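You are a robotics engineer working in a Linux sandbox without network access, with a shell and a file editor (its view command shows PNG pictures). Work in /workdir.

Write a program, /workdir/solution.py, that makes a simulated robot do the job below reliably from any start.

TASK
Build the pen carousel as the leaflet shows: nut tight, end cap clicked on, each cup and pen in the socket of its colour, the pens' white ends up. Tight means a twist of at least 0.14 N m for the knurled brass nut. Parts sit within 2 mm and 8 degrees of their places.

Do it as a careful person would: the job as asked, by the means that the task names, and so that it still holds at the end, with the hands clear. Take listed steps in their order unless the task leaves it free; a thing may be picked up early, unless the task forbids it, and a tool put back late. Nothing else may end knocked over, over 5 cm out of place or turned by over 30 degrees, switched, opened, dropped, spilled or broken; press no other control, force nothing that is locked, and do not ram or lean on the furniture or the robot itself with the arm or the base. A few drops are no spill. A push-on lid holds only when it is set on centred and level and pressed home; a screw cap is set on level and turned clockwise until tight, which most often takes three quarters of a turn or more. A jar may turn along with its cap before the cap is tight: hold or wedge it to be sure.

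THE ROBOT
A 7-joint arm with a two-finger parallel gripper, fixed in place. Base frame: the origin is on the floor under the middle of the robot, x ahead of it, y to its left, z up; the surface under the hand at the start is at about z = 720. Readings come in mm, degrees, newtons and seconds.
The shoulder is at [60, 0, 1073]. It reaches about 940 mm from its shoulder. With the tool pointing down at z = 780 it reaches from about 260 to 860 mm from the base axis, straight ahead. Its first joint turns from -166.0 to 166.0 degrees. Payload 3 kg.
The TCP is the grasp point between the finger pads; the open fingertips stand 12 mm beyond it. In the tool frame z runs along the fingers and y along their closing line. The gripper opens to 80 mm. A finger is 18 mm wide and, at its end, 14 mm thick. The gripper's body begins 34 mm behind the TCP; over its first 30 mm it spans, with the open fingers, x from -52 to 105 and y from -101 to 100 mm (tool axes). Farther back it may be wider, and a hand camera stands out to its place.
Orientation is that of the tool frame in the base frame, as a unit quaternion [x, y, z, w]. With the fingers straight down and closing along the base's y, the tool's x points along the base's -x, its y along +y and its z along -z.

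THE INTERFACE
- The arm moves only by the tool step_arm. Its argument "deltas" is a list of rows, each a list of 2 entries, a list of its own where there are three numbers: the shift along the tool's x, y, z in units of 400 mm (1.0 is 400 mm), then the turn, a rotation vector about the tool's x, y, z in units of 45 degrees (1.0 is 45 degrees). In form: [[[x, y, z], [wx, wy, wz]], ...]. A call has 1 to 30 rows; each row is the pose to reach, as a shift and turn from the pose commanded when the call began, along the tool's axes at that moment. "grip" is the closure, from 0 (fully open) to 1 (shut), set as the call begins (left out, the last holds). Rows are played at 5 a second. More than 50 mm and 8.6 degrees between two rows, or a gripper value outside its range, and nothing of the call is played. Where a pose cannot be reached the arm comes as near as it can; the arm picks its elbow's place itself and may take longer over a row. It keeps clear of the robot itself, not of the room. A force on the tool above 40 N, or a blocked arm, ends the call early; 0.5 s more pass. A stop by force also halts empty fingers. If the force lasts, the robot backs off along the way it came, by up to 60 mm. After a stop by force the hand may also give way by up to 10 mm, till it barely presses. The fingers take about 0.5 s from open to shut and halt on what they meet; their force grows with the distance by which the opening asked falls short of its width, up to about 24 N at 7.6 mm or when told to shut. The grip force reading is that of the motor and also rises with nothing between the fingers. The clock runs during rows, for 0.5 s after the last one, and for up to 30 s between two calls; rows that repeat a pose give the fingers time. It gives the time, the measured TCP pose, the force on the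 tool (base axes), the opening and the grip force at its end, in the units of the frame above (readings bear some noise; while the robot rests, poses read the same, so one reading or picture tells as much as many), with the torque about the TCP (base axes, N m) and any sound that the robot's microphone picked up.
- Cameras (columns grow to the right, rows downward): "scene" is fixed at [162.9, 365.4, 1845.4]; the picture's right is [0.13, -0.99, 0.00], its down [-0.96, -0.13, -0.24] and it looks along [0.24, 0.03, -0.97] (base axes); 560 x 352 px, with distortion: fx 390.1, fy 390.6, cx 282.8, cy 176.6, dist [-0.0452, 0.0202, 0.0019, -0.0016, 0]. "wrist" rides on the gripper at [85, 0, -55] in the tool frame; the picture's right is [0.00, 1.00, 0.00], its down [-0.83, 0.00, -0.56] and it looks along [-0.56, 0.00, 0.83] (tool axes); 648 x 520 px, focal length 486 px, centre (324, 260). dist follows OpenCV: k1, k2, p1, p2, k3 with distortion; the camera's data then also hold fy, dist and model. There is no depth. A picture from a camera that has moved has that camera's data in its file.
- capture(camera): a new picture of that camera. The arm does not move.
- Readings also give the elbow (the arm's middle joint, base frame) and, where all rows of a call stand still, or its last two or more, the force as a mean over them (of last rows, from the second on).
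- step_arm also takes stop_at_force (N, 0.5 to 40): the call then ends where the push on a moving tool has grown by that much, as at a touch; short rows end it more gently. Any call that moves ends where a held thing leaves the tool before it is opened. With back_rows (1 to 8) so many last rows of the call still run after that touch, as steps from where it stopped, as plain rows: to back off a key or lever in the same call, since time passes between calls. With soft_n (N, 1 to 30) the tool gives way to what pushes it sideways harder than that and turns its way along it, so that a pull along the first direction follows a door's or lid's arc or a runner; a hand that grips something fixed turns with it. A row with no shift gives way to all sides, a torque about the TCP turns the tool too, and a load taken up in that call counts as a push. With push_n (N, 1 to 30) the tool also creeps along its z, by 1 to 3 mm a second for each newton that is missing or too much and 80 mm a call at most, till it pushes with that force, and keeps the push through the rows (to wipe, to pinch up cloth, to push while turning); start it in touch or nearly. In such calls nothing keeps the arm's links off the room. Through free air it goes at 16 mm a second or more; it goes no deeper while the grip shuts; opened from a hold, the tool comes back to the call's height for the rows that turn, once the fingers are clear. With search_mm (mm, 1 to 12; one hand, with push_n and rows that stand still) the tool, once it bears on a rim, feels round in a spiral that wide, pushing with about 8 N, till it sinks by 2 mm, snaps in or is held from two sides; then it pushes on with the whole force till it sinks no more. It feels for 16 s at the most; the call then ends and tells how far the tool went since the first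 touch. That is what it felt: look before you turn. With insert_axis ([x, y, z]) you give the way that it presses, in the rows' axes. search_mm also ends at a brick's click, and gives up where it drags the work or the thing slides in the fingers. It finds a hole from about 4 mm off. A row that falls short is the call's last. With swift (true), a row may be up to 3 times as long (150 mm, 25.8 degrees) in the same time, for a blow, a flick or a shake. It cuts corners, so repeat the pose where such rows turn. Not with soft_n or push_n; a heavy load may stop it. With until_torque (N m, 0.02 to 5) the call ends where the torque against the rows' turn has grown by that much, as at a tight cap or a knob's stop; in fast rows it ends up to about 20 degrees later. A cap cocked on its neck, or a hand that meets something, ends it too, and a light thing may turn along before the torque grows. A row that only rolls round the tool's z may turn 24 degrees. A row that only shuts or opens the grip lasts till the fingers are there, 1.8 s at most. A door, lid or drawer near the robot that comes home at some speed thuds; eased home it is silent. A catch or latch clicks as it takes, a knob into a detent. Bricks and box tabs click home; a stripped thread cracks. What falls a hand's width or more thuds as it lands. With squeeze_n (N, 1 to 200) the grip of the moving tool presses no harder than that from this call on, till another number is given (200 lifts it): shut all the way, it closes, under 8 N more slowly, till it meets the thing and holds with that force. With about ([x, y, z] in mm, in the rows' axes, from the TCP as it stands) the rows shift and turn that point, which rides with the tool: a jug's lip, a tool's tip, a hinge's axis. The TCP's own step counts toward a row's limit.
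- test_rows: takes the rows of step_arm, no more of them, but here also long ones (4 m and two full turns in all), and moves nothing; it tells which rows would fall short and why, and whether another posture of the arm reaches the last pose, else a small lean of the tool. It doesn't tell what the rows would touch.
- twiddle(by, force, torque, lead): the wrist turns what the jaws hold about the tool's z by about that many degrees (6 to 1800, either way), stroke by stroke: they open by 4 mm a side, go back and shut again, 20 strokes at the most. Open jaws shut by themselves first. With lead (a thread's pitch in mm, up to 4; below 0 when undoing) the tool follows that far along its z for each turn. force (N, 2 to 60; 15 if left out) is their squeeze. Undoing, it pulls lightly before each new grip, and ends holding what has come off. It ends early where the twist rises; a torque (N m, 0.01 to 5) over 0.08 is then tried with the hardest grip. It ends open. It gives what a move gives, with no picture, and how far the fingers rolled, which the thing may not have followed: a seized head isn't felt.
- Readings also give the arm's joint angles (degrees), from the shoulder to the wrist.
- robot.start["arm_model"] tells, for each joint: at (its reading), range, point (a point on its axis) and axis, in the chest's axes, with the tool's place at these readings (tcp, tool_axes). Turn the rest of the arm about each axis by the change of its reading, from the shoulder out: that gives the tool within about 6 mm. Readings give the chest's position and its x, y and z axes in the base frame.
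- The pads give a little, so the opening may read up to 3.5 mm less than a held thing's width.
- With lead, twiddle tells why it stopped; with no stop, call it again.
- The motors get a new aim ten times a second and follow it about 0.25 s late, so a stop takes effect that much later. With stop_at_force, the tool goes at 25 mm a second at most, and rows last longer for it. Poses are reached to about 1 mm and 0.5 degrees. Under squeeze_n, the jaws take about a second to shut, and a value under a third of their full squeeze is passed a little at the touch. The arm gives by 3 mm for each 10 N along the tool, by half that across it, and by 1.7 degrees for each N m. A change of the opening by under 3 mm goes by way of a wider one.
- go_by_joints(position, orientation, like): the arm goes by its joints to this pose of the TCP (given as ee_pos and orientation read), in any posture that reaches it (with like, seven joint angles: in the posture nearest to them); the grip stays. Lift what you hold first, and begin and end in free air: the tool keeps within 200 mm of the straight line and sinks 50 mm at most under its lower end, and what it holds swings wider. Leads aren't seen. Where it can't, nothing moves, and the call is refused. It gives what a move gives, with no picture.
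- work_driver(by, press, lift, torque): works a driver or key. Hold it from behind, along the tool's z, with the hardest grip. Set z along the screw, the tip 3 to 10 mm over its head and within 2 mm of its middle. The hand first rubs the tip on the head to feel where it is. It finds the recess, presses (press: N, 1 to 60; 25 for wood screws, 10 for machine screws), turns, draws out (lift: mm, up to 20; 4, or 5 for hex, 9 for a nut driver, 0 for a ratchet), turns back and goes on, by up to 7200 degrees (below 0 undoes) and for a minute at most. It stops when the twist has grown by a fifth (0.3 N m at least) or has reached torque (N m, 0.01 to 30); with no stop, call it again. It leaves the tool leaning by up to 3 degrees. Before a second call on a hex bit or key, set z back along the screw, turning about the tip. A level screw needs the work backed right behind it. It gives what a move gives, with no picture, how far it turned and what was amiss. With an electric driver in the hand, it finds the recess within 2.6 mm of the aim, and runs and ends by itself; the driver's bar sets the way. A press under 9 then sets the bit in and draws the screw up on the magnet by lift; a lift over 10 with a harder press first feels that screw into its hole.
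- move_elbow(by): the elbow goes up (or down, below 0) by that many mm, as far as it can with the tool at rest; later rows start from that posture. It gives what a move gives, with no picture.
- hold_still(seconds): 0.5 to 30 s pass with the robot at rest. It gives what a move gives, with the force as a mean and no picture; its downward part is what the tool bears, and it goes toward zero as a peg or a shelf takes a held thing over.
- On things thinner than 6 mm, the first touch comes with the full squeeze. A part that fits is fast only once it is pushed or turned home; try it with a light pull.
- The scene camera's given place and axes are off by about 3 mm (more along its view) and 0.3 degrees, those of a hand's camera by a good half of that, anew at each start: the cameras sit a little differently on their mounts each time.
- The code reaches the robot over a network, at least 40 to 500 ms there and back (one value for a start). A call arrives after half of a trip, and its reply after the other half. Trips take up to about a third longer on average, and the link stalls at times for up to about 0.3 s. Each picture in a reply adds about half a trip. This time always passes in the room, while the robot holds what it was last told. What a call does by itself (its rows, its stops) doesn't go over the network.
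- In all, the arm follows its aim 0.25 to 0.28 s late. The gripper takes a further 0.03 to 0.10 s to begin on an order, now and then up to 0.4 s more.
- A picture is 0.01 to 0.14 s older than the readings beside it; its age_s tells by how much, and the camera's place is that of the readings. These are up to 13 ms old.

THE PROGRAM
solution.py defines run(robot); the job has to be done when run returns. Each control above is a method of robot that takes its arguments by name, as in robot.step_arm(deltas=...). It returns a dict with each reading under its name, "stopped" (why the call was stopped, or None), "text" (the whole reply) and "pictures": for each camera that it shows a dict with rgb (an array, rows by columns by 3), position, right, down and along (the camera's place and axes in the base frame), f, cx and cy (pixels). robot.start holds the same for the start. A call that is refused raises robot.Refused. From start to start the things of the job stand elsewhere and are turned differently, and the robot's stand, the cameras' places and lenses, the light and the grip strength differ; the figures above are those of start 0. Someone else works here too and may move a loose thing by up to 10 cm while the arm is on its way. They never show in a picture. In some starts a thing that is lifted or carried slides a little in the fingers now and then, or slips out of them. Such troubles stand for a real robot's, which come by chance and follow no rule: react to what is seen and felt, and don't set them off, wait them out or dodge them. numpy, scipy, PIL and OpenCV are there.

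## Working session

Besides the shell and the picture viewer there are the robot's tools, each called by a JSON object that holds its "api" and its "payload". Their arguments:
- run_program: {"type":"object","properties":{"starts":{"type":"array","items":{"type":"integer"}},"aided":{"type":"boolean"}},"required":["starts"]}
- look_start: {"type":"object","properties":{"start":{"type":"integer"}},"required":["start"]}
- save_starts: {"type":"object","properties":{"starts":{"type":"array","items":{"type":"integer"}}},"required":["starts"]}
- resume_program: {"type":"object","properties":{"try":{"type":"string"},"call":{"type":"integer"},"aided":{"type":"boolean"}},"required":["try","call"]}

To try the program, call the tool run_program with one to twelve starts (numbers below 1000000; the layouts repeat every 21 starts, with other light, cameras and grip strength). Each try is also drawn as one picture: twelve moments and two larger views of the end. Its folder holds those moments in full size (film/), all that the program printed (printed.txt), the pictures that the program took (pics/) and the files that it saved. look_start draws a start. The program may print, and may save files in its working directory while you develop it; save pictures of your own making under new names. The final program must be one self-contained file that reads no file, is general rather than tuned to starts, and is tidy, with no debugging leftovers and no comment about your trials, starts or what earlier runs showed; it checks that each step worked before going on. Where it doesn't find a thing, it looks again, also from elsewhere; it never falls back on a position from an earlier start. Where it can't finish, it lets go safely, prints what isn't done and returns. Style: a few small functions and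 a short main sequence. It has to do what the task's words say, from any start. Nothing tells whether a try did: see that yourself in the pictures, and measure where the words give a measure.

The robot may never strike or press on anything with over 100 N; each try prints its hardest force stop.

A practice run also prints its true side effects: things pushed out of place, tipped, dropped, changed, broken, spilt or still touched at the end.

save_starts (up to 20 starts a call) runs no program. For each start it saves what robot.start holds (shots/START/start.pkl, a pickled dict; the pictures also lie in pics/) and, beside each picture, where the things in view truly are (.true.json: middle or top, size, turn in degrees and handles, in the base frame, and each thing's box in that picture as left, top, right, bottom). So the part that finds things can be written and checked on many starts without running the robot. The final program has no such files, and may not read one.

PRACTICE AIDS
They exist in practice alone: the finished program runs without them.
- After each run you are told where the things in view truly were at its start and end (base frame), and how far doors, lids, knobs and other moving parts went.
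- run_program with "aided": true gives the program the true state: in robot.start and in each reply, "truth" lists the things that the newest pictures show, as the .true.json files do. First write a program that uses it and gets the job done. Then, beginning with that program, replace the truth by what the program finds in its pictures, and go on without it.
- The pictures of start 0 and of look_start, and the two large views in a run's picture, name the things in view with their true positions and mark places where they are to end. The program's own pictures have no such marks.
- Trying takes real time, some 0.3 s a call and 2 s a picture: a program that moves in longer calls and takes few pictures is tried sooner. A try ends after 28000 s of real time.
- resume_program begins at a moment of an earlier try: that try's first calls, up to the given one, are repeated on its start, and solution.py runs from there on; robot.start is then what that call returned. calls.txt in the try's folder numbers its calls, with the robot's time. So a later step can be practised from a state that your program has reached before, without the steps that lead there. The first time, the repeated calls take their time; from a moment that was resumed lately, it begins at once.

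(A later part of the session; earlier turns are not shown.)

```bash
cd /workdir && cat src/d_bench.py
```

```text
# ---------------------------------------------------------------- the bench: where things are

ON_TABLE = (3, 3, 0, 0, 0, 0)           # spreads of a thing that stays level
TURNING = (3, 3, 0, 0, 0, 3)
IN_FINGERS = (2, 0.5, 2, 0.7, 2, 3)     # along and about the tool's axes
ON_MOUNT = (3, 3, 3, 0.3, 0.3, 0.3)
GOOD = 0.45                             # agreement of a part's edges with pictures that show it
SURE = 0.55                             # score of a sighting that can be trusted
ARCS = ((520, 12), (630, 20), (400, 0))  # for looking over the table: radius, and the camera's pitch outward


def is_sure(part, score):
    return score > SURE * (0.6 if part.kind == "turntable" else 1)


class Bench:
    """What is known about the things on the table, and the ways of finding it out."""

    def __init__(self, arm):
        self.arm = arm
        self.parts = [Part(kind, colour) for kind in SHAPES for colour in (COLOURS if kind in ("cup", "pen") else [""])]
        self.foot, self.turntable, self.ring = self.of_kind("foot", "turntable", "ring")
        self.foot.fitted = True
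        self.held, self.in_tool = None, None
        self.solids, self.holes, self.views = {}, [], []

    def of_kind(self, *kinds):
        return [part for kind in kinds for part in self.parts if part.kind == kind]

    def others(self, *parts):
        return [part for part in self.parts if part not in parts and part.pose is not None]

    def columns(self, *without):
        return [column for part in self.others(self.held, *without) for column in part.columns() + part.sockets()]

    def obstacles(self, *without):
        return Obstacles(self.columns(*without), list(self.solids.values()))

    # ------------------------------------------------------------ looking

    def look(self):
        view = self.arm.look()
        if self.held:
            self.held.pose = view.tool @ self.in_tool
        return view

    def travel(self, tool, opening=None):
        """Goes to a pose over the top of everything."""
        arm, obstacles = self.arm, self.obstacles()
        load = np.zeros((1, 3))
        if self.held:
            radius, height = self.held.shape.radius + 20, self.held.shape.height
            load = apply(self.in_tool, box_points(((-radius, -radius, 0), (radius, radius, height)), 12))
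        for height in np.arange(max(arm.aim[2, 3], tool[2, 3]), 1200, 10):
            up, over = (raised(t, height - t[2, 3]) for t in (arm.aim, tool))
            if all(obstacles.clearance(t, 80) > 20 and obstacles.room(apply(t, load)) > 12
                   for t in [up] + path(up, over)):
                break
        arm.rise_to(up[2, 3])
        arm.move(over, opening)
        arm.lift_elbow()
        if over[2, 3] > tool[2, 3] + 0.5:
            arm.move(tool)

    def sweep(self, radius, pitch, azimuths):
        """Pictures from high over the table, on an arc round the robot."""
        if abs(azimuths[0] - azimuth(self.arm.position)) > abs(azimuths[-1] - azimuth(self.arm.position)):
            azimuths = azimuths[::-1]
        self.arm.rise_to(1100)
        views = []
        for angle in azimuths:
            tool = tool_pose(SHOULDER + radius * heading(angle) + 70 * Z, angle, 34 - pitch)
            self.arm.move(tool, None if self.held else 80)
            self.arm.lift_elbow()
            views.append(self.look())
        return views

    def look_round(self, place, top):
        """Close pictures of a place from four sides, with the hand kept over a height."""
        angle, views, obstacles = azimuth(place), [], self.obstacles()
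        spot = SHOULDER + heading(angle) * np.clip(np.hypot(*(place - SHOULDER)[:2]), 330, 740)
        for roll, height in ((-90, 112), (0, 47), (90, 112), (180, 47)):
            tool = tool_pose((*spot[:2], max(top, TABLE + 68) + height), angle + roll)
            while obstacles.clearance(tool, 80) < 20:
                tool = raised(tool, 10)
            self.travel(tool)
            views.append(self.look())
        return views

    # ------------------------------------------------------------ the first survey

    def survey(self):
        """Finds all the parts, the pens' block and the leaflet."""
        views = self.sweep(480, 8, np.arange(-35, 106, 28))
        self.arm.optics.balance(views)
        middle = 35 if self.identify(views, [self.foot]) else azimuth(self.foot.place)
        views += self.sweep(630, 20, middle + np.arange(-55, 56, 22))
        missing = self.identify(views, self.parts)
        for radius, pitch, offset in ((400, 0, 0), (560, 10, 10), (650, 14, -10)):
            if missing:
                views += self.sweep(radius, pitch, middle + offset + np.arange(-72, 73, 18))
                missing = self.identify(views, missing)
        if missing:
            raise Trouble("can't find: " + ", ".join(part.name for part in missing))
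        self.views = views
        self.map_leaflet()
        self.map_block()
        self.calibrate()
        self.arm.learn_bias()
        for part in self.others(self.turntable):
            refine(views, [part], part.pose, ON_TABLE, self.others(part), (3, 2))
        self.map_block()

    def identify(self, views, parts):
        """Stands the parts where the views agree best; returns those that weren't seen clearly."""
        for part in parts:
            part.pose = None
        for kind in SHAPES:
            group = [part for part in parts if part.kind == kind]
            seen = [view.everywhere(group) for view in views if group]
            for part in group:
                found = np.array([s for one in seen for s in one[part] if self.is_free(part, s[1:])] + [(0, 0, 0)])
                together = np.linalg.norm(found[:, None, 1:] - found[:, 1:], axis=2) < 7
                found = found[together[(together @ found[:, 0] ** 3).argmax()]]
                if is_sure(part, found[:, 0].max()):
                    self.stand(views, part, np.average(found[:, 1:], 0, found[:, 0] ** 3))
        pens = [part for part in parts if part.kind == "pen"]
        if pens and (any(pen.pose is None for pen in pens) or not self.sort_pens(views, pens)):
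            for pen in pens:
                pen.pose = None
        return [part for part in parts if part.pose is None]

    def stand(self, views, part, xy):
        """Stands a part at a place, turned as the pictures show it."""
        part.pose = pose((*xy, part.rest))
        if part is self.turntable:
            part.pose = part.pose @ pose(turn=socket_turn(views, part) * Z)
            refine(views, [part], part.pose, TURNING)
        if part is self.ring:
            scan(views, [part], part.pose, (0, 0, 0, 0, 0, np.arange(-30, 30, 2)), self.others(part), 2)

    def sort_pens(self, views, pens):
        """Pens are found by their white ends; this gives each place the pen of the colour seen there."""
        hues = np.array([[pen_hue(views, pen, self.others(pen))] for pen in pens])
        errors = abs(wrap(hues - [PEN_HUES[pen.colour] for pen in pens]))
        places, owners = linear_sum_assignment(errors ** 2)
        for owner, place in zip(owners, [pen.pose for pen in pens]):
            pens[owner].pose = place
        return errors[places, owners].max() < 25

    def on_leaflet(self, place):
        if "leaflet" not in self.solids:
            return False
        behind, along, _ = apply(np.linalg.inv(self.solids["leaflet"][0]), (*place[:2], TABLE))
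        return behind > 0 and abs(along) < LEAFLET_WIDTH / 2

    def is_free(self, part, xy):
        """Whether the part could be standing there: not inside another one, nor on the leaflet."""
        return not self.on_leaflet(xy) and all(
            np.linalg.norm(other.place[:2] - xy) > other.shape.radius + part.shape.radius - 20 * other.fitted
            for other in self.others(part, self.held) if not (part.fitted and other.fitted))

    def map_leaflet(self):
        score, frame = find_leaflet(self.views, self.foot.place)
        if score > 0.8:
            lean, half = np.radians(23), LEAFLET_WIDTH / 2 + 6
            self.solids["leaflet"] = frame, np.array([(-np.cos(lean), 0, np.sin(lean), 4), (1, 0, 0, 220),
                                                      (0, 1, 0, half), (0, -1, 0, half), (0, 0, 1, 272)])

    def map_block(self):
        """Places the block round the pens, which all stand in it."""
        self.holes = np.array([pen.place[:2] for pen in self.of_kind("pen")], np.float32)
        centre, size, angle = cv2.minAreaRect(self.holes)
        a, b = np.array(size) / 2 + 25
        self.solids["block"] = pose((*centre, TABLE), angle * Z), np.array(
            [(1, 0, 0, a), (-1, 0, 0, a), (0, 1, 0, b), (0, -1, 0, b), (0, 0, 1, BLOCK_HEIGHT)])

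    def calibrate(self):
        """Learns how the camera sits, from pictures of the turntable taken with the wrist turned all round."""
        turntable, optics, far_views = self.turntable, self.arm.optics, self.views
        others = self.others(turntable)
        refine(far_views, [turntable], turntable.pose, TURNING, others, mount_spread=ON_MOUNT)
        first = optics.mount
        for _ in range(3):
            views = self.look_round(turntable.place, turntable.top)
            refine(views + far_views, [turntable], turntable.pose, TURNING, others, (8, 5, 3, 2, 1.5), ON_MOUNT)
            if min(agreement([view], [turntable], others) for view in views) > 0.7:
                return
            optics.mount = first
            far_views = self.search(turntable)
        raise Trouble("can't calibrate the camera")

    # ------------------------------------------------------------ finding a part again

    def revise(self, views, parts):
        """Finds standing parts anew; those that don't show keep their places. True if all showed."""
        before = {part: part.pose for part in parts}
        missing = self.identify(views, parts)
        for part in missing:
            part.pose = before[part]
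        if not missing and len(parts) == len(COLOURS):
            self.map_block()
        return not missing

    def revise_moved(self, views, lost):
        """Looks for the waiting parts that these pictures should show and don't. True if the lost one shows."""
        waiting = [part for part in self.others(self.held) if part is lost or (part.standing and not part.fitted)]
        moved = [part for part in waiting if part is not lost
                 and sum(view.shows(part.middle[None], self.columns(part))[0] for view in views) > 1
                 and agreement(views, [part], self.others(part)) < 0.15]
        pens, found = [part for part in waiting if part.kind == "pen"], False
        for part in moved + [lost]:
            found = self.revise(views, pens if part in pens else [part])
        return found

    def search(self, part):
        """Looks all over the table for a part that isn't where it was, or has fallen."""
        near, views = part.middle, []
        for radius, pitch in ARCS:
            views += self.sweep(radius, pitch, azimuth(near) + np.arange(-30, 31, 20))
            if self.revise_moved(views, part) and (part.shape.flat or self.examine(part, part.middle, part.top)):
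                return views
            for cloud in self.clouds(views, part, near, 350)[:2]:
                if self.examine(part, cloud.mean(0), cloud[:, 2].max()):
                    return views
        part.lay(near, Z)
        raise Trouble(f"can't find the {part.name}")

    def clouds(self, views, part, place, reach):
        """Where near a place something has the part's colour and isn't another known thing."""
        if part.shape.flat:
            return []
        columns = self.columns(part) + [(*SHOULDER[:2], 200, TABLE - 1, TABLE)]
        if part.kind == "sleeve":
            columns += [(*hole, 35, TABLE, TABLE + BLOCK_HEIGHT) for hole in self.holes]
        found = clouds(views, part.tint(part.shape.skin), place, reach, columns)
        return [cloud for cloud in found if len(cloud) > 15 and not self.on_leaflet(cloud.mean(0))]

    def examine(self, part, place, top):
        """Looks closely at a place and measures the part there, however it lies. False if it isn't there."""
        views, others = self.look_round(place, top), self.others(part)
        settle(views, part, others)
        fits = [(agreement(views, [part], others) + 0.03, part.pose)]
        for cloud in self.clouds(views, part, place, 100)[:1]:
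            fit_to_cloud(views, part, cloud, others)
            fits.append((agreement(views, [part], others), part.pose))
        score, part.pose = max(fits, key=lambda fit: fit[0])
        return score > GOOD + 0.05

    # ------------------------------------------------------------ measuring at close range

    def measure(self, part, view):
        """Brings a loose part's place up to date. False if the picture doesn't show it there."""
        others, before = self.others(part), part.pose
        refine([view], [part], pose(part.middle), TURNING if part.shape.flat or not part.upright else ON_TABLE, others)
        if agreement([view], [part], others) > GOOD:
            return True
        part.pose = before
        return False

    def locate(self, part, view):
        """The same for a part that may have been moved some way."""
        if part.kind == "pen" and part.standing:
            hue = pen_hue([view], part, self.others(part))
            return abs(wrap(hue - PEN_HUES[part.colour])) < 30 and self.measure(part, view)
        if part.standing and part is not self.turntable:
            found = [s for s in sightings(view, [part], part.place, 125)[part] if self.is_free(part, s[1:])]
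            if found and is_sure(part, found[0][0]):
                self.stand([view], part, found[0][1:])
        return self.measure(part, view)

    @property
    def base(self):
        """The fitted part by which the carousel is measured."""
        return self.turntable if self.turntable.fitted else self.foot

    def fitted_poses(self):
        return {part: part.pose for part in self.parts if part.fitted}

    def carry_along(self, before):
        """Moves the fitted parts from these poses in the way that the base has moved."""
        motion = self.base.pose @ np.linalg.inv(before[self.base])
        for part, first in before.items():
            part.pose = motion @ first

    def measure_carousel(self, views):
        """Brings the place of the foot and the turn of the turntable up to date. False if they don't show there."""
        base, before = self.base, self.fitted_poses()
        body = [base] if base is self.turntable else list(before)
        others = self.others(*body)
        if sum(len(visible_outline(body, view, others)[0]) for view in views) < 20:
            return True
        if base is self.turntable and agreement(views, body, others) < GOOD:
            base.pose = base.pose @ pose(turn=socket_turn(views, base, [self.held] * bool(self.held)) * Z)
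            self.carry_along(before)
        refine(views, body, base.pose, TURNING if base is self.turntable else ON_TABLE, others)
        seen = agreement(views, body, others) > GOOD
        if not seen:
            base.pose = before[base]
        self.carry_along(before)
        return seen

    def find_carousel(self):
        """Makes sure where the carousel is."""
        self.travel(tool_pose((*self.base.place[:2], TABLE + 330), azimuth(self.base.place) + 45))
        if not self.measure_carousel([self.look()]):
            before = self.fitted_poses()
            self.search(self.base)
            self.carry_along(before)

    def measure_held(self, view):
        """Brings the held part's place in the fingers up to date. False if it doesn't show there."""
        part, tool, others, fits = self.held, view.tool, self.others(self.held), []
        slides = (np.arange(-8, 8.1), 0, np.arange(-4, 14), 0, np.arange(-15, 15.1, 1.5), 0)
        for slid in (False, True):
            part.pose = tool @ self.in_tool
            if slid:
                scan([view], [part], tool, slides, others, 2)
            refine([view], [part], tool, IN_FINGERS[:5] + (IN_FINGERS[5] * part.shape.flat,), others, (6, 4, 2.5, 2))
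            fits.append((agreement([view], [part], others) - 0.06 * slid, part.pose))
        score, part.pose = max(fits, key=lambda fit: fit[0])
        if score > GOOD:
            self.in_tool = np.linalg.inv(tool) @ part.pose
        return score > GOOD
```

```bash
cd /workdir && cat src/e_job.py
```

```text
# ---------------------------------------------------------------- handling the parts

SPINDLE_TOP = TABLE + SHAPES["foot"].height


def grip_at(point, floor, yaw, tilt):
    """The tool pose that grips at a point, or as little over it as keeps the fingertips off a floor."""
    lean = np.radians(abs(tilt))
    return tool_pose((*point[:2], max(point[2], floor + 1.6 + FINGERTIP * np.cos(lean) + 9 * np.sin(lean))), yaw, tilt)


def upright_grips(part):
    yaws = angle_of(part.pose[:, 0]) + np.arange(30, 390, 60 if part.kind == "turntable" else 7.5)
    point, floor = part.place + part.shape.hold * part.axis, part.place[2] + part.shape.ledge
    return [grip_at(point, floor, yaw, tilt) for tilt in (0, -5, 5, -10, 10, -15, 15, -20, 20, 27, 35) for yaw in yaws]


def lying_grip(part, along, turn, tilt):
    point = part.place + along * part.axis
    return grip_at(point, max(TABLE, point[2] - part.shape.radius), angle_of(part.axis) + turn, tilt)


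def righting_grips(part):
    """Grips from which a fallen part can be brought upright, with the least slant between it and the hand first."""
    along = min(part.shape.hold, part.shape.height - 2, 124) or part.shape.height / 2
    tilts = [lean_of(part.axis) - slant for slant in (0, 10, 20, 30, 40, 43, 46)]
    return [lying_grip(part, along, 0, tilt) for tilt in tilts if 0 <= tilt <= 51]


def shifting_grips(part):
    """Grips by which a fallen part can be laid elsewhere, or laid on its side if it is upside down."""
    if lean_of(part.axis) > 160:
        return [lying_grip(part, 1, turn, -40) for turn in range(0, 360, 10)]
    return [lying_grip(part, share * part.shape.height, turn, tilt) for share in (0.5, 0.35, 0.65, 0.2, 0.8)
            for turn in (0, 180) for tilt in (0, -15, 15, 30)]


class Handler(Bench):
    """Picks parts up, sets them down and puts them into their places."""

    def grips(self, part, obstacles):
        """Ways to grip a part where it is, best first, each with its clearance."""
        opening = part.shape.width + 12
        if part.upright:
            return ranked(upright_grips(part), obstacles, opening, 160, 20)
        righting = [choice for tool in righting_grips(part) for choice in ranked([tool], obstacles, opening, 160)]
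        return ([choice for choice in righting if choice[0] > 3]
                + ranked(shifting_grips(part), obstacles, opening, 160, 45))

    def first_in_reach(self, choices, lift):
        """The first of the ranked tool poses that the arm can come down to, or None."""
        refused = []
        for clearance, tool in choices:
            if clearance > 1.5 and all(np.linalg.norm(turn_between(tool, other)) > 14 for other in refused):
                above = raised(tool, lift)
                if self.arm.reaches(path(self.arm.aim, above) + path(above, tool)):
                    return tool
                refused.append(tool)
        return None

    def pick(self, part):
        """Looks for the part and grips it."""
        arm, lift = self.arm, 70 if part.kind == "pen" and part.upright else 145
        for _ in range(4):
            expected = part.pose
            tool = self.first_in_reach(self.grips(part, self.obstacles(part)), lift)
            if tool is None:
                raise Trouble("no room for the hand to grip it")
            self.travel(raised(tool, lift), 80)
            if not self.locate(part, self.look()):
                raise Trouble("it isn't where it was")
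            if np.linalg.norm(part.place - expected[:3, 3]) < 5:
                near = max(part.top + FINGERTIP + 14 - tool[2, 3], 15)
                arm.move(raised(follow_part(tool, expected, part), near), part.shape.width + 12)
                if not self.measure(part, self.look()):
                    raise Trouble("it isn't where it was")
                return self.take(part, follow_part(tool, expected, part))
        raise Trouble("it keeps moving")

    def take(self, part, tool):
        """Goes down round the part and shuts the fingers on it."""
        arm, position = self.arm, tool[:3, 3]
        arm.move(raised(tool, arm.aim[2, 3] - position[2] - 6))
        if not arm.feel(position + 3 * Z, 3, 8):
            raise Trouble("something is in the fingers' way")
        arm.feel(position, 1, 5)
        arm.grip(0)
        self.held, self.in_tool = part, np.linalg.inv(arm.tool) @ part.pose
        self.check_hold()
        origin, axis = self.in_tool[:3, 3], self.in_tool[:3, 2]
        origin[1] = axis[1] * (origin @ axis)
        if not part.shape.flat:
            self.in_tool = self.in_tool @ pose(turn=(angle_of(self.in_tool[1, :3]) - 90) * Z)

    def holds(self):
        return self.held and abs(self.arm.opening - self.held.shape.width) < 4

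    def check_hold(self):
        if not self.holds():
            raise Trouble("it isn't between the fingers")

    def let_go(self):
        part, self.held = self.held, None
        part.pose = self.arm.tool @ self.in_tool
        self.arm.grip(part.shape.width + 10)

    def enter(self, home, rise, lowest):
        """Lowers the held part into an opening, feeling for it if need be. True if it went as deep as it should.

        With the TCP at home the part is seated, and so much higher it meets the opening.
        """
        arm, inside = self.arm, home[2] + rise - 3.5
        arm.feel(home + (rise + 3) * Z, 1, 7)
        if not arm.feel(home + max(rise - 7, 0) * Z, 0.7, 7) and arm.position[2] > inside:
            arm.push(8, search_mm=3)
            home = np.r_[arm.position[:2], home[2]]
        if arm.position[2] > inside:
            return False
        if arm.position[2] > lowest + 8:
            arm.feel(np.r_[home[:2], lowest + 5], 3, 9)
        if arm.position[2] > lowest + 2.5 or rise > 10:
            arm.feel(np.r_[home[:2], lowest], 0.8, 5)
        return arm.position[2] < lowest + 3.5

    # ------------------------------------------------------------ setting down

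    def free_spots(self):
        """Places on the bare table that are well away from everything, the nearest first."""
        cell, size, radius = 10.0, 121, max(self.held.shape.radius, self.held.shape.height / 2)
        corner = self.foot.place[:2] - cell * (size // 2)
        bare = (mosaic(self.views, "wood", corner, size, cell) > 0.5).astype(np.uint8)
        bare = cv2.erode(bare, np.ones((2 * int(radius / cell) + 7,) * 2))
        spots = corner + cell * np.argwhere(bare)[:, ::-1]
        out = np.linalg.norm(spots - SHOULDER[:2], axis=1)
        keep = (out > 380) & (out < 700)
        taken = [(*self.foot.place[:2], 155)] + [(*hole, 60) for hole in self.holes]
        for x, y, room, *_ in taken + self.columns():
            keep &= np.linalg.norm(spots - (x, y), axis=1) > room + 55 + radius
        return sorted(spots[keep], key=lambda spot: np.linalg.norm(spot - self.arm.position[:2]))

    def standing_rests(self):
        """Groups of poses in which the held part can stand: on the table, or for a pen in its block."""
        part = self.held
        spots = self.free_spots()[:100:5] if part.kind != "pen" else [
            hole for hole in self.holes if all(np.hypot(*(q.place[:2] - hole)) > 15 for q in self.others(part))]
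        return [[pose((*spot, part.rest), turn * Z) for turn in range(0, 360, 15)] for spot in spots]

    def lying_rests(self):
        """Groups of poses in which the held part can lie so that it can be brought upright from there."""
        model, obstacles = Part(self.held.kind), self.obstacles()
        for spot in self.free_spots()[::5]:
            rests = []
            for roll in (90, 60, 120, 30):
                model.lay((*spot, TABLE + model.shape.radius), heading(azimuth(np.r_[spot, 0]) + roll))
                if any(gap > 3 for gap, _ in ranked(righting_grips(model), obstacles, model.shape.width + 12, 160)):
                    rests += [model.pose, model.pose @ pose(turn=180 * Z)]
            yield rests

    def put_down(self):
        """Leaves the held part on a free spot: upright if the grip allows, or else on its side."""
        part, arm, obstacles = self.held, self.arm, self.obstacles()
        for rests in itertools.chain(self.standing_rests(), self.lying_rests()):
            tools = [rest @ np.linalg.inv(self.in_tool) for rest in rests]
            choices = ranked(tools, obstacles, part.shape.width + 10, 160, roll_of(arm.aim))
            tool = self.first_in_reach([choice for choice in choices if choice[0] > 2.5], 160)
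            if tool is not None and self.lower_to(tool):
                self.let_go()
                part.pose = tool @ self.in_tool
                return arm.rise_to(max(TABLE + 175, part.top + 50))
        raise Trouble("no free spot to put it down")

    def lower_to(self, tool):
        part, arm = self.held, self.arm
        if part.kind == "pen" and lean_of((tool @ self.in_tool)[:3, 2]) < 45:
            rise = BLOCK_HEIGHT - 1 - PEN_IN_BLOCK
            self.travel(raised(tool, rise + 8))
            return self.enter(tool[:3, 3], rise, tool[2, 3] - 1)
        self.travel(raised(tool, 20))
        arm.feel(tool[:3, 3] - Z, 1.5, 4)
        return arm.position[2] < tool[2, 3] + 6

    # ------------------------------------------------------------ putting in place

    def goal(self, part):
        """The pose in which the part is to end."""
        frame = raised(self.base.pose, TABLE + part.shape.seat - self.base.place[2])
        if part.colour:
            return frame @ pose(turn=60 * COLOURS.index(part.colour) * Z) @ pose((70 if part.kind == "cup" else 33) * X)
        return frame

    def tool_for(self, turn, height=0.0):
        """The tool pose that has the held part upright at a height over its place, turned by an angle."""
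        return self.goal(self.held) @ pose(height * Z, turn * Z) @ np.linalg.inv(self.in_tool)

    def best_way(self, clear):
        """The turn of the held part that leaves the hand most room, and how far over its seat the hand must stop."""
        part, turns = self.held, np.arange(0, 360, 60 if self.held is self.ring else 7.5)
        obstacles = self.obstacles(*([] if part.colour else self.fitted_poses()))
        on_spindle = max(0, SPINDLE_TOP - PALM + 3.5 - self.tool_for(0)[2, 3])
        for short in {"pen": (0, 10, 20), "cup": (0,)}.get(part.kind, (on_spindle,)):
            tools = [self.tool_for(turn, short) for turn in turns]
            choices = ranked(tools, obstacles, part.shape.width + 10, clear - short, roll_of(self.arm.aim))
            if part.kind == "cup":
                choices.sort(key=lambda choice: choice[0] < 3 or not self.sees_socket(choice[1]))
            tool = self.first_in_reach(choices, clear - short)
            if tool is not None:
                return next(turn for turn, option in zip(turns, tools) if option is tool), short
        raise Trouble("no room for the hand to fit it")

    def sees_socket(self, tool):
        """Whether the camera is on the outer side of the cup, where the ring doesn't block its view."""
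        return tool[:2, 0] @ (tool[:2, 3] - self.base.place[:2]) > 0

    def line_up(self):
        """Measures the held part and the carousel. Returns where the TCP must be for the part to be in its place."""
        part, view = self.held, self.look()
        self.check_hold()
        if not self.measure_held(view):
            raise Trouble("can't see it in the fingers")
        if not self.measure_carousel([view]):
            raise Trouble("can't see the carousel")
        return view.tool[:3, 3] + self.goal(part)[:3, 3] - part.place

    def insert(self):
        """Carries the held part to its place and lowers it as far as it goes."""
        part, arm = self.held, self.arm
        rise = part.shape.mouth - part.shape.seat
        clear = max(fitted.top for fitted in self.fitted_poses()) + 15 - TABLE - part.shape.seat
        turn, short = self.best_way(clear)
        self.travel(self.tool_for(turn, clear))
        self.line_up()
        if np.linalg.norm(turn_between(arm.tool, self.tool_for(turn))) > 3:
            turn, short = self.best_way(clear)
        if np.linalg.norm(self.tool_for(turn, clear)[:3, 3] - arm.position) > 2.5:
            self.travel(self.tool_for(turn, clear))
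        for _ in range(5):
            arm.move(self.tool_for(turn, rise + 6))
            home = self.line_up()
            if np.linalg.norm(turn_between(arm.tool, self.tool_for(turn))) < 1.2:
                if self.enter(home, rise, home[2] + short + {"nut": 6.5, "cap": 1.5}.get(part.kind, -1.5)):
                    return
                arm.rise_to(home[2] + rise + 6)
        raise Trouble("it won't go into its place")


def follow_part(tool, expected, part):
    """A tool pose that was chosen for a part's expected pose, moved to suit the measured one."""
    if part.upright and part.kind != "turntable":
        return pose(part.place - expected[:3, 3]) @ tool
    return part.pose @ np.linalg.inv(expected) @ tool


# ---------------------------------------------------------------- the job

class Job(Handler):
    def in_order(self):
        return self.of_kind("bearing", "turntable", "sleeve", "ring", "collar", "nut", "cap", "cup", "pen")

    def make_room(self):
        """Sets aside the parts that the growing carousel would put out of the hand's reach."""
        x, y, _ = self.foot.place
        order = self.in_order()
        for index, part in enumerate(order):
            distance = np.hypot(*(part.place - self.foot.place)[:2])
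            if part.kind in ("bearing", "turntable", "pen") or distance > 230:
                continue
            stack = [(99, 38), (45, 93), (15, 138)] + [(93, 73)] * (part.kind == "cup")
            columns = self.columns(*order[:index + 1]) + [(x, y, r, TABLE, TABLE + top) for r, top in stack]
            choices = self.grips(part, Obstacles(columns, list(self.solids.values())))
            if distance < 104 + part.shape.radius or not choices or choices[0][0] < 4:
                self.attempt(self.set_aside, part)

    def set_aside(self, part):
        if not self.held:
            self.pick(part)
        self.put_down()

    def pick_upright(self, part):
        """Picks the part up. A fallen one is set down and gripped anew till it can be fitted as it is held."""
        for _ in range(4):
            self.pick(part)
            if lean_of(-self.in_tool[:3, 2]) < (47 if part.kind in ("pen", "cap", "nut") else 36):
                return
            self.put_down()
        raise Trouble("can't get it upright")

    def fit(self, part):
        """Takes a part to its place, makes it fast and checks it."""
        if not part.fitted:
            if not self.held:
                self.pick_upright(part)
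            self.insert()
            if part.kind == "cap":
                self.press_home()
            self.let_go()
            self.mark_fitted(part)
        if part.kind == "nut":
            self.tighten(part)
        if part.kind == "cap" and not self.arm.clicked:
            self.press_top(part)
        self.arm.rise_to(max(TABLE + 185, self.arm.position[2] + 60))
        self.check(part, [self.look()])

    def mark_fitted(self, part):
        goal = self.goal(part)
        part.pose, part.fitted = goal @ pose(turn=(angle_of(part.pose[:, 0]) - angle_of(goal[:, 0])) * Z), True

    def over_spindle(self, height, opening):
        """Brings the fingers round or over the spindle's top."""
        tool = tool_pose((*self.base.place[:2], height), azimuth(self.base.place) + 45)
        self.arm.rise_to(height + 25)
        self.travel(raised(tool, 25), opening)
        return tool

    def tighten(self, nut):
        arm = self.arm
        arm.move(self.over_spindle(TABLE + nut.shape.seat + 9 + FINGERTIP, nut.shape.width + 10))
        for _ in range(6):
            if "rose to the torque" in arm.read(arm.robot.twiddle(by=1800, force=15, torque=0.18, lead=1.25))["text"]:
                return
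        raise Trouble("it doesn't get tight")

    def press_home(self):
        """Presses down harder and harder till the cap clicks, then eases off."""
        self.arm.clicked = False
        for force in (6, 10, 13, 16, 20):
            if not self.arm.clicked:
                self.arm.push(force, 8)
        self.arm.push(2, 8)

    def press_top(self, cap):
        """Presses the cap on with the tips of the shut fingers."""
        tool = self.over_spindle(cap.top + FINGERTIP, 0)
        self.arm.feel(tool[:3, 3] - 2 * Z, 1, 3)
        self.press_home()
        if not self.arm.clicked:
            cap.fitted = False
            raise Trouble("it doesn't click on")

    def is_seated(self, part):
        goal = self.goal(part)
        return np.linalg.norm(part.place - goal[:3, 3]) < 2.5 and lean_of(part.axis) < 6

    def check(self, part, views):
        """Makes sure that a part that has been fitted is in its place."""
        self.measure_carousel(views)
        others = self.others(part)
        spread = ANYHOW if len(views) > 1 else (0.5, 0.5, 3, 0.5, 0.5, 3 * part.shape.flat)
        refine(views, [part], part.pose, spread, others)
        seated = agreement(views, [part], others) > GOOD and self.is_seated(part)
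        if not seated:
            self.mark_fitted(part)
            seated = self.examine(part, part.middle, part.top) and self.is_seated(part)
        if seated or part.kind == "nut":
            self.mark_fitted(part)
        else:
            part.fitted = False
        if not seated:
            raise Trouble("it doesn't sit in its place")

    def recover(self, part):
        """Frees the hand after trouble and finds out how things stand."""
        if self.held and not self.holds():
            self.let_go()
        if self.held and (part.kind != "pen" or lean_of(-self.in_tool[:3, 2]) > 15):
            self.put_down()
        if not self.held and not part.fitted:
            self.search(part)
            if self.is_seated(part):
                self.mark_fitted(part)
        self.find_carousel()

    def attempt(self, step, part, tries=6):
        """Runs a step for a part, and again after trouble. True if it worked in the end."""
        for count in range(tries):
            try:
                if count:
                    self.recover(part)
                step(part)
                return True
            except (Trouble, self.arm.robot.Refused) as trouble:
                print(f"{part.name}: {trouble}")
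        self.free_hand()
        return False

    def free_hand(self):
        """Leaves what the hand holds on the table or, failing that, where it is."""
        try:
            if self.holds():
                self.put_down()
        except (Trouble, self.arm.robot.Refused) as trouble:
            print(f"{self.held.name if self.held else 'hand'}: {trouble}")
        if self.held:
            self.arm.feel(np.r_[self.arm.position[:2], TABLE + FINGERTIP], 5, 5)
            self.let_go()
        self.arm.rise_to(TABLE + 300)

    def inspect(self):
        """Looks the carousel over from all round, and fits again what is amiss."""
        views = self.look_round(self.base.place, max(part.top for part in self.fitted_poses()))
        for part in self.of_kind("cap", "cup", "pen"):
            try:
                if part.fitted:
                    self.check(part, views)
            except Trouble as trouble:
                print(f"{part.name}: {trouble}")
            if not part.fitted or (part.kind == "cap" and not self.arm.clicked):
                part.fitted = self.attempt(self.fit, part)
                views = self.look_round(self.base.place, max(part.top for part in self.fitted_poses()))

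    def build(self):
        """Fits the parts in order. Without a part of the stack on the spindle, the rest can't follow."""
        for part in self.in_order():
            if not self.attempt(self.fit, part):
                part.fitted = False
                if part.kind not in ("cap", "cup", "pen"):
                    raise Trouble(f"the {part.name} isn't fitted")


def run(robot):
    job = Job(Arm(robot))
    try:
        job.survey()
        job.make_room()
        job.build()
        job.inspect()
        job.arm.rise_to(TABLE + 300)
    except (Trouble, robot.Refused) as trouble:
        print("Stopped:", trouble)
    left = [part.name for part in job.in_order() if not part.fitted]
    print("Not fitted: " + ", ".join(left) if left else "The carousel is built.")
```

```bash
cd /workdir && cat src/z_dev.py dev/lib.py dev/ed.py dev/t13.py; ls dev; ls; ls runs 2>/dev/null | tail -20
```

```text
# ---- development logging
import pickle, time, traceback, functools
np.set_printoptions(suppress=True)
class Spy:
    def __init__(s, robot): s.r = robot; s.start = robot.start; s.Refused = robot.Refused; s.n = 0; s.depth = 0; s.clock = 0; s.f = open('log.txt', 'w'); s.calls = []
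    def say(s, t): s.f.write(f"{s.n:4d} {' ' * s.depth}{t}\n"); s.f.flush()
    def __getattr__(s, name):
        def call(**kw):
            r = getattr(s.r, name)(**kw); s.n += 1
            s.calls.append((name, kw, {k: v for k, v in r.items() if k not in ('pictures', 'truth')}))
            if name == 'capture': s.say('PIC')
            elif name == 'test_rows': s.say('test ' + str(r.get('would fall short'))[:150])
            else:
                s.clock = r['clock']
                known = ('clock', 'ee_pos', 'orientation', 'ft_force', 'ft_torque', 'gripper_width', 'gripper_force', 'joint angles', 'elbow', 'chest position', 'chest axes', 'stops so far', "joints allow a turn about the tool's z of", 'truth', 'mean force')
                extra = '|'.join(l for l in r['text'].split('\n') if l.split(':')[0] not in known).replace("the force on the tool changed by as much as was asked; the commanded pose now lies on the row's line, as far along as the tool got", 'touch')[:300]
                s.say(f". {name[:4]}{len(kw.get('deltas', []))} { {k: np.round(v, 2).tolist() for k, v in kw.items() if k != 'deltas'} or ''} {r['ee_pos']} F{r['ft_force']} w{r['gripper_width']} j{r['joint angles'][2]:.0f} {extra}")
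            return r
        return call
SPY = None
def brief(v):
    if isinstance(v, Part): return v.name + (str(v.place.round(1)) + '%.1f/%.1f' % (angle_of(v.pose[:, 0]), lean_of(v.axis)) if v.pose is not None else '')
    if isinstance(v, np.ndarray) and v.shape == (4, 4): return f"{v[:3, 3].round(1)}roll{roll_of(v):.0f}tilt{np.degrees(np.arcsin(v[2, 0])):.1f}"
    if isinstance(v, (list, tuple)): return '[' + ','.join(brief(x) for x in v[:3]) + ']'
    if isinstance(v, (float, np.floating)): return '%.2f' % v
    return str(v) if isinstance(v, (int, bool, str, np.bool_)) or v is None else ''
def traced(f, enter=False):
    @functools.wraps(f)
    def g(*a, **k):
        if enter: SPY.say(f"> {f.__name__} {' '.join(brief(x) for x in a)} t={SPY.clock:.0f}")
        SPY.depth += 1
        try: r = f(*a, **k)
        except Exception as e:
            SPY.say(f"! {f.__name__} {e!r}"); raise
        finally: SPY.depth -= 1
        more = ''
        if f.__name__ == 'measure_held': m = a[0].in_tool; more = f"in_tool {m[:3, 3].round(2)} axis {np.degrees(m[:2, 2]).round(1)}"
        if f.__name__ == 'measure_carousel': more = brief(a[0].base)
        if f.__name__ == 'survey': more = f"{a[0].arm.optics.mount.round(2)} bias {a[0].arm.bias.round(2)} cam {np.linalg.inv(a[0].arm.optics.to_tool)[:3, 3].round(2)}"
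        if f.__name__ == 'first_in_reach': more = 'clear ' + str([round(float(c), 1) for c, t in a[1] if t is r or r is None][:3])
        SPY.say(f"< {f.__name__} {' '.join(brief(x) for x in a if isinstance(x, Part) )} = {brief(r)} {more} {AG or ''}"); AG.clear()
        return r
    return g
def state(job): return dict(holes=np.array(job.holes).tolist(), parts={p.name: (None if p.pose is None else p.pose.round(5).tolist(), p.fitted) for p in job.parts}, solids={k: [x.round(5).tolist() for x in v] for k, v in job.solids.items()}, gains=job.arm.optics.gains.tolist(), to_tool=job.arm.optics.to_tool.tolist(), mount=job.arm.optics.mount.tolist(), bias=job.arm.bias.tolist(), held=job.held and job.held.name, in_tool=None if job.in_tool is None else job.in_tool.tolist())
STATES = {}
_look = Bench.look
def look(job):
    v = _look(job); STATES[SPY.n] = dict(state(job), tool=job.arm.tool.tolist(), opening=job.arm.opening); return v
Bench.look = look
_agreement = agreement
AG = []
def agreement(*a):
    r = _agreement(*a); AG.append(round(float(r), 2)); return r
for _c in (Bench, Handler, Job):
    for _n in 'identify calibrate locate measure measure_carousel measure_held first_in_reach take best_way sort_pens enter check revise_moved lower_to'.split():
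        if _n in _c.__dict__: setattr(_c, _n, traced(_c.__dict__[_n]))
    for _n in 'survey search pick insert tighten press_home press_top fit set_aside put_down make_room inspect examine recover find_carousel free_hand'.split():
        if _n in _c.__dict__: setattr(_c, _n, traced(_c.__dict__[_n], True))
_run = run
def run(robot):
    global SPY
    SPY = Spy(robot)
    try: (globals().get('dev_run') or _run)(SPY)
    except Exception: print(traceback.format_exc()[-900:])
    print('calls', SPY.n, 'clock', SPY.clock, 'cpu', round(time.process_time()))
    pickle.dump((SPY.calls, STATES), open('calls.pkl', 'wb'))
import json,glob,os,sys
exec(''.join(open(f).read() for f in sorted(glob.glob('/workdir/src/[a-y]_*.py'))))
CAMT=np.eye(4); CAMT[:3,3]=[85,0,-55]; _a=np.radians(34.2); CAMT[:3,:3]=np.array([[0,1,0],[-np.cos(_a),0,-np.sin(_a)],[-np.sin(_a),0,np.cos(_a)]]).T
import pickle
np.set_printoptions(suppress=True,linewidth=200)
def pic(f):
    c=json.load(open(f[:-4]+'.json')); c['rgb']=cv2.imread(f)[...,::-1]; return c
def load(f,optics,opening=80):
    v=View(pic(f),opening,optics); v.file=f; return v
class Run:
    def __init__(s,name):
        s.d=d=glob.glob('/workdir/runs/'+name)[0]; s.calls,s.S=pickle.load(open(d+'/calls.pkl','rb')); fs=sorted(glob.glob(d+'/pics/*wrist.png'))
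        s.files=dict(zip([i for i,c in enumerate(s.calls,1) if c[0]=='capture'],fs[1:])); s.first=fs[0]
        s.T0=min(s.S.items())[1]
    def at(s,n):
        S=s.S[n]; class_=type('A',(),{}); arm=class_(); op=Optics.__new__(Optics); op.gains=np.array(S['gains']); op.mount=np.array(S['mount'])
        op.to_tool=np.array(S['to_tool']) if 'to_tool' in S else np.linalg.inv(camera_pose(pic(s.files[n])))@np.array(S['tool'])
        arm.optics=op; arm.bias=np.array(S.get('bias',[0,0,0.])); arm.tool=arm.aim=np.array(S['tool']); arm.opening=S['opening']; job=Job(arm); restore(job,S); return job,load(s.files[n],op,S['opening'])
def restore(job,S):
    for p in job.parts:
        m,p.fitted=S['parts'][p.name]; p.pose=None if m is None else np.array(m)
        if p.name==S['held']: job.held=p
    job.holes=np.array(S.get('holes',[])); job.solids={k:tuple(np.array(x) for x in v) for k,v in S['solids'].items()}; job.in_tool=None if S['in_tool'] is None else np.array(S['in_tool'])
def overlay(view,parts,others=(),k=2,size=None):
    P,T=visible_outline(parts,view,others); uv=view.project(P); c=(uv.min(0)+uv.max(0))/2 if len(uv) else np.array([324,260]); size=size or 480
    if len(uv): k=min(size/(np.ptp(uv,axis=0).max()+30),6)
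    M=np.array([[k,0,size/2-k*c[0]],[0,k,size/2-k*c[1]]]); im=cv2.warpAffine(np.ascontiguousarray(view.raw[...,::-1]),M,(size,size),flags=cv2.INTER_CUBIC)
    for q in uv: cv2.circle(im,tuple(np.round((k*(q-c)+size/2)*16).astype(int)),14,(0,255,0),-1,cv2.LINE_AA,4)
    return im
def sheet(ims,cols,out='/workdir/v/a.png'):
    ims=list(ims)
    while len(ims)%cols: ims.append(ims[0]*0)
    cv2.imwrite(out,np.vstack([np.hstack(ims[i:i+cols]) for i in range(0,len(ims),cols)]))
def truth(s):
    out={}
    for f in glob.glob(f'/workdir/shots/{s%21}/pics/*.true.json'):
        for o in json.load(open(f))['things']:
            w=o['name'].split(); out[(w[0]+' ' if w[-1] in('cup','pen') else '')+w[-1]]=o
    return out
import glob
def sub(a,b,n=1):
    fs=[f for f in sorted(glob.glob('/workdir/src/*.py')) if a in open(f).read()]
    assert len(fs)==1,(a,fs); s=open(fs[0]).read(); assert s.count(a)==n,(a,s.count(a)); open(fs[0],'w').write(s.replace(a,b))
from lib import *
r=Run('017_start2'); st=pickle.load(open('/workdir/shots/2/start.pkl','rb')); am=st['arm_model']
print({k:(v if k!='joints' else v[4:6]) for k,v in am.items()} if isinstance(am,dict) else am)
job,_=r.at(249)
for n in (250,251,252,253,254):
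    rep=r.calls[n-1][2]; tool=pose(rep['ee_pos'],Rotation.from_quat(rep['orientation']).as_rotvec(degrees=True)); w=wrist_of(tool); ax=tool[:3,2]; inw=(w-(tool[:3,3]-210*ax))/88; side=np.cross(ax,inw); e=np.array(rep['elbow']); f=(e-w)/np.linalg.norm(e-w)
    print(n,rep['joint angles'],w.round(1),e,'stretch %.0f'%stretch(tool),side.round(2),[l for l in rep['text'].split('\n') if 'leant' in l])
    for p in job.of_kind('pen'):
        d=np.r_[p.place[:2],863]-w
        if np.linalg.norm(d)<150: print('    ',p.colour,'side %.0f'%(d@side),'toward elbow %.0f'%(d@f),'below %.0f'%(d@np.cross(side,f)),'radial %.0f'%np.linalg.norm(d-side*(d@side)))
base0.py
col.py
e1.py
e2.py
e3.py
e4.py
e5.py
e6.py
e7.py
e8.py
e9.py
ed.py
ex.py
fake.py
geo.py
geo2.py
geo3.py
hand.py
last.sh
lib.py
m1.py
m2.py
meas.py
mo.py
mo2.py
mont.py
mounts.pkl
ortho.py
r1.py
r2.py
r3.py
t1.py
t10.py
t11.py
t12.py
t13.py
t2.py
t3.py
t4.py
t5.py
t6.py
t7.py
t8.py
t9.py
tf.py
dev
pics
runs
shots
solution.py
src
src_016
start0
v
011_start8
011_start9
012_start0
012_start3
012_start4
012_start9
013_start0
014_start0
014_start3
014_start4
014_start9
015_start9
016_start1
016_start3
016_start6
016_start9
017_start2
017_start5
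017_start7
017_start8
```

```bash
cd /workdir/dev && OMP_NUM_THREADS=1 python t13.py; grep -n 'leant' ../runs/*/log.txt | cut -c1-420 | head -20
```

```text
{'at': [2.34, -11.99, 0.57, 149.01, 0.17, 42.97, 2.77], 'range': [[-164.0, 164.0], [-99.0, 99.0], [-164.0, 164.0], [6.0, 174.0], [-164.0, 164.0], [-33.0, 179.0], [-209.0, 119.0]], 'point': [[60.0, 0.0, 0.0], [60.0, 0.0, 0.0], [-5.6, -2.7, 309.1], [75.0, 1.4, 326.2], [396.8, 17.2, 101.6], [396.8, 17.2, 101.6], [484.7, 21.5, -5.4]], 'axis': [[0.0, 0.0, 1.0], [-0.0408, 0.9992, 0.0], [-0.2075, -0.0085, 0.9782], [-0.0505, 0.9987, -0.0021], [0.6809, 0.0329, -0.7316], [-0.0484, 0.9988, 0.0], [0.0001, 0.0, -1.0]], 'slides': [False, False, False, False, False, False, False], 'tcp': [484.7, 21.5, -105.4], 'tool_axes': [[-1.0, 0.0, -0.0001], [0.0, 1.0, 0.0], [0.0001, 0.0, -1.0]]}
250 [1.6, 75.1, 15.8, 50.3, -29.3, 44.2, -141.7] [735.9 123.  931.6] [ 384.7   29.6 1075.6] stretch 701 [-0.2   0.97 -0.12] []
     red side 58 toward elbow -70 below -41 radial 77
     orange side 31 toward elbow -10 below -67 radial 68
     yellow side 13 toward elbow -50 below -53 radial 73
     green side 104 toward elbow -91 below -29 radial 87
     blue side 77 toward elbow -31 below -55 radial 60
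     purple side 122 toward elbow -50 below -44 radial 58
251 [1.9, 76.5, 15.7, 48.3, -29.1, 44.2, -142.0] [737.3 122.5 927.1] [ 385.1   32.7 1066.6] stretch 704 [-0.2   0.97 -0.12] ['the forearm leant on something, up to 16 N']
     red side 58 toward elbow -67 below -38 radial 73
     orange side 31 toward elbow -7 below -63 radial 64
     yellow side 13 toward elbow -47 below -50 radial 68
     green side 104 toward elbow -87 below -26 radial 83
     blue side 77 toward elbow -27 below -52 radial 56
     purple side 123 toward elbow -45 below -40 radial 54
252 [1.7, 76.1, 15.7, 49.1, -29.2, 42.9, -141.6] [736.7 121.6 927.2] [ 385.5   33.2 1073.4] stretch 703 [-0.2   0.97 -0.11] ['the forearm leant on something, up to 40 N']
     red side 59 toward elbow -68 below -37 radial 73
     orange side 32 toward elbow -9 below -63 radial 64
     yellow side 13 toward elbow -49 below -49 radial 68
     green side 105 toward elbow -88 below -25 radial 84
     blue side 78 toward elbow -28 below -51 radial 56
     purple side 123 toward elbow -47 below -40 radial 54
253 [1.6, 76.3, 15.9, 48.7, -29.0, 43.3, -141.9] [737.3 120.7 926.9] [ 384.1   30.6 1070.6] stretch 703 [-0.2   0.97 -0.11] ['the forearm leant on something, up to 7 N']
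     red side 60 toward elbow -68 below -37 radial 73
     orange side 33 toward elbow -8 below -63 radial 63
     yellow side 14 toward elbow -48 below -49 radial 68
     green side 106 toward elbow -88 below -26 radial 83
     blue side 78 toward elbow -28 below -51 radial 56
     purple side 124 toward elbow -46 below -40 radial 54
254 [1.6, 76.4, 15.9, 48.7, -29.0, 43.3, -141.9] [737.2 121.  926.7] [ 385.3   32.2 1068.6] stretch 703 [-0.2   0.97 -0.11] ['the forearm leant on something, up to 6 N']
     red side 60 toward elbow -67 below -37 radial 73
     orange side 32 toward elbow -7 below -63 radial 63
     yellow side 14 toward elbow -48 below -49 radial 68
     green side 106 toward elbow -88 below -26 radial 83
     blue side 78 toward elbow -27 below -51 radial 55
     purple side 124 toward elbow -46 below -40 radial 54
../runs/017_start2/log.txt:421: 251    . step4 {'stop_at_force': 8} [874.2, 129.1, 745.3] F[-0.2, -0.3, -0.5] w41.4 j16 the forearm leant on something, up to 16 N
../runs/017_start2/log.txt:422: 252    . step10 {'stop_at_force': 5} [876.7, 129.3, 747.8] F[0.4, 1.1, 0.6] w41.4 j16 the forearm leant on something, up to 40 N|hardest press of base, trunk or arm so far: 40 N|stopped in row 10: the arm was blocked (forearm on something outside); the commanded pose is now the measured one
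../runs/017_start2/log.txt:423: 253    . step1 {'grip': 1.0} [876.3, 128.5, 746.7] F[-0.3, -0.4, -1.2] w0.2 j16 the forearm leant on something, up to 7 N|hardest press of base, trunk or arm so far: 40 N
../runs/017_start2/log.txt:428: 254  . step1 {'grip': 0.5} [876.5, 128.9, 746.8] F[-0.3, -0.1, 0.2] w40.1 j16 the forearm leant on something, up to 6 N|hardest press of base, trunk or arm so far: 40 N
../runs/017_start2/log.txt:430: 255   . step11  [877.2, 129.7, 1099.7] F[-0.1, -0.2, 0.8] w40.1 j20 the forearm leant on something, up to 6 N|hardest press of base, trunk or arm so far: 40 N
../runs/017_start2/log.txt:478: 288    . step4 {'stop_at_force': 8} [873.3, 128.5, 745.3] F[-0.2, -0.6, 0.6] w41.9 j11 the forearm leant on something, up to 17 N|hardest press of base, trunk or arm so far: 40 N
../runs/017_start2/log.txt:479: 289    . step10 {'stop_at_force': 5} [877.1, 130.1, 747.7] F[0.2, 0.0, -0.5] w41.9 j11 the forearm leant on something, up to 42 N|hardest press of base, trunk or arm so far: 41 N|stopped in row 10: the arm was blocked (forearm on something outside); the commanded pose is now the measured one
../runs/017_start2/log.txt:480: 290    . step1 {'grip': 1.0} [876.4, 129.5, 746.7] F[0.2, 0.2, 1.2] w0.2 j11 the forearm leant on something, up to 7 N|hardest press of base, trunk or arm so far: 41 N
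../runs/017_start2/log.txt:485: 291  . step1 {'grip': 0.5} [876.7, 129.6, 746.9] F[0.7, 0.0, -0.2] w39.9 j11 the forearm leant on something, up to 6 N|hardest press of base, trunk or arm so far: 41 N
../runs/017_start2/log.txt:487: 292   . step11  [876.7, 130.3, 1099.7] F[0.1, -0.2, -0.2] w39.9 j15 the forearm leant on something, up to 6 N|hardest press of base, trunk or arm so far: 41 N
../runs/017_start2/log.txt:535: 325    . step4 {'stop_at_force': 8} [873.5, 128.1, 744.6] F[0.0, -0.5, 0.4] w42.2 j16 the forearm leant on something, up to 14 N|hardest press of base, trunk or arm so far: 41 N
../runs/017_start2/log.txt:536: 326    . step9 {'stop_at_force': 5} [877.0, 128.4, 747.5] F[0.1, -0.5, -0.1] w42.2 j16 the forearm leant on something, up to 40 N|hardest press of base, trunk or arm so far: 41 N|stopped in row 9: the arm was blocked (forearm on something outside); the commanded pose is now the measured one
../runs/017_start2/log.txt:537: 327    . step1 {'grip': 1.0} [876.4, 128.6, 746.3] F[0.3, 0.0, -0.1] w0.0 j17 the forearm leant on something, up to 7 N|hardest press of base, trunk or arm so far: 41 N
../runs/017_start2/log.txt:542: 328  . step1 {'grip': 0.5} [875.9, 129.2, 746.9] F[-0.6, -0.8, -0.3] w39.9 j16 the forearm leant on something, up to 7 N|hardest press of base, trunk or arm so far: 41 N
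../runs/017_start2/log.txt:544: 329   . step11  [877.1, 128.2, 1099.3] F[0.5, -0.1, -0.4] w39.9 j20 the forearm leant on something, up to 6 N|hardest press of base, trunk or arm so far: 41 N
../runs/017_start2/log.txt:592: 362    . step4 {'stop_at_force': 8} [873.4, 128.6, 745.4] F[0.1, 0.0, -0.2] w42.0 j8 the forearm leant on something, up to 18 N|hardest press of base, trunk or arm so far: 41 N
../runs/017_start2/log.txt:593: 363    . step10 {'stop_at_force': 5} [876.9, 129.9, 747.8] F[-0.8, -1.1, 0.2] w42.0 j8 the forearm leant on something, up to 42 N|hardest press of base, trunk or arm so far: 41 N|stopped in row 10: the arm was blocked (forearm on something outside); the commanded pose is now the measured one
../runs/017_start2/log.txt:594: 364    . step1 {'grip': 1.0} [876.5, 129.7, 746.5] F[0.6, -0.5, 0.0] w0.1 j9 the forearm leant on something, up to 7 N|hardest press of base, trunk or arm so far: 41 N
../runs/017_start2/log.txt:599: 365  . step1 {'grip': 0.5} [876.8, 129.9, 746.6] F[0.3, -0.2, -1.0] w40.0 j9 the forearm leant on something, up to 6 N|hardest press of base, trunk or arm so far: 41 N
../runs/017_start2/log.txt:601: 366   . step11  [876.9, 129.7, 1097.9] F[-0.3, -1.1, 0.8] w40.0 j12 the forearm leant on something, up to 6 N|hardest press of base, trunk or arm so far: 41 N
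```

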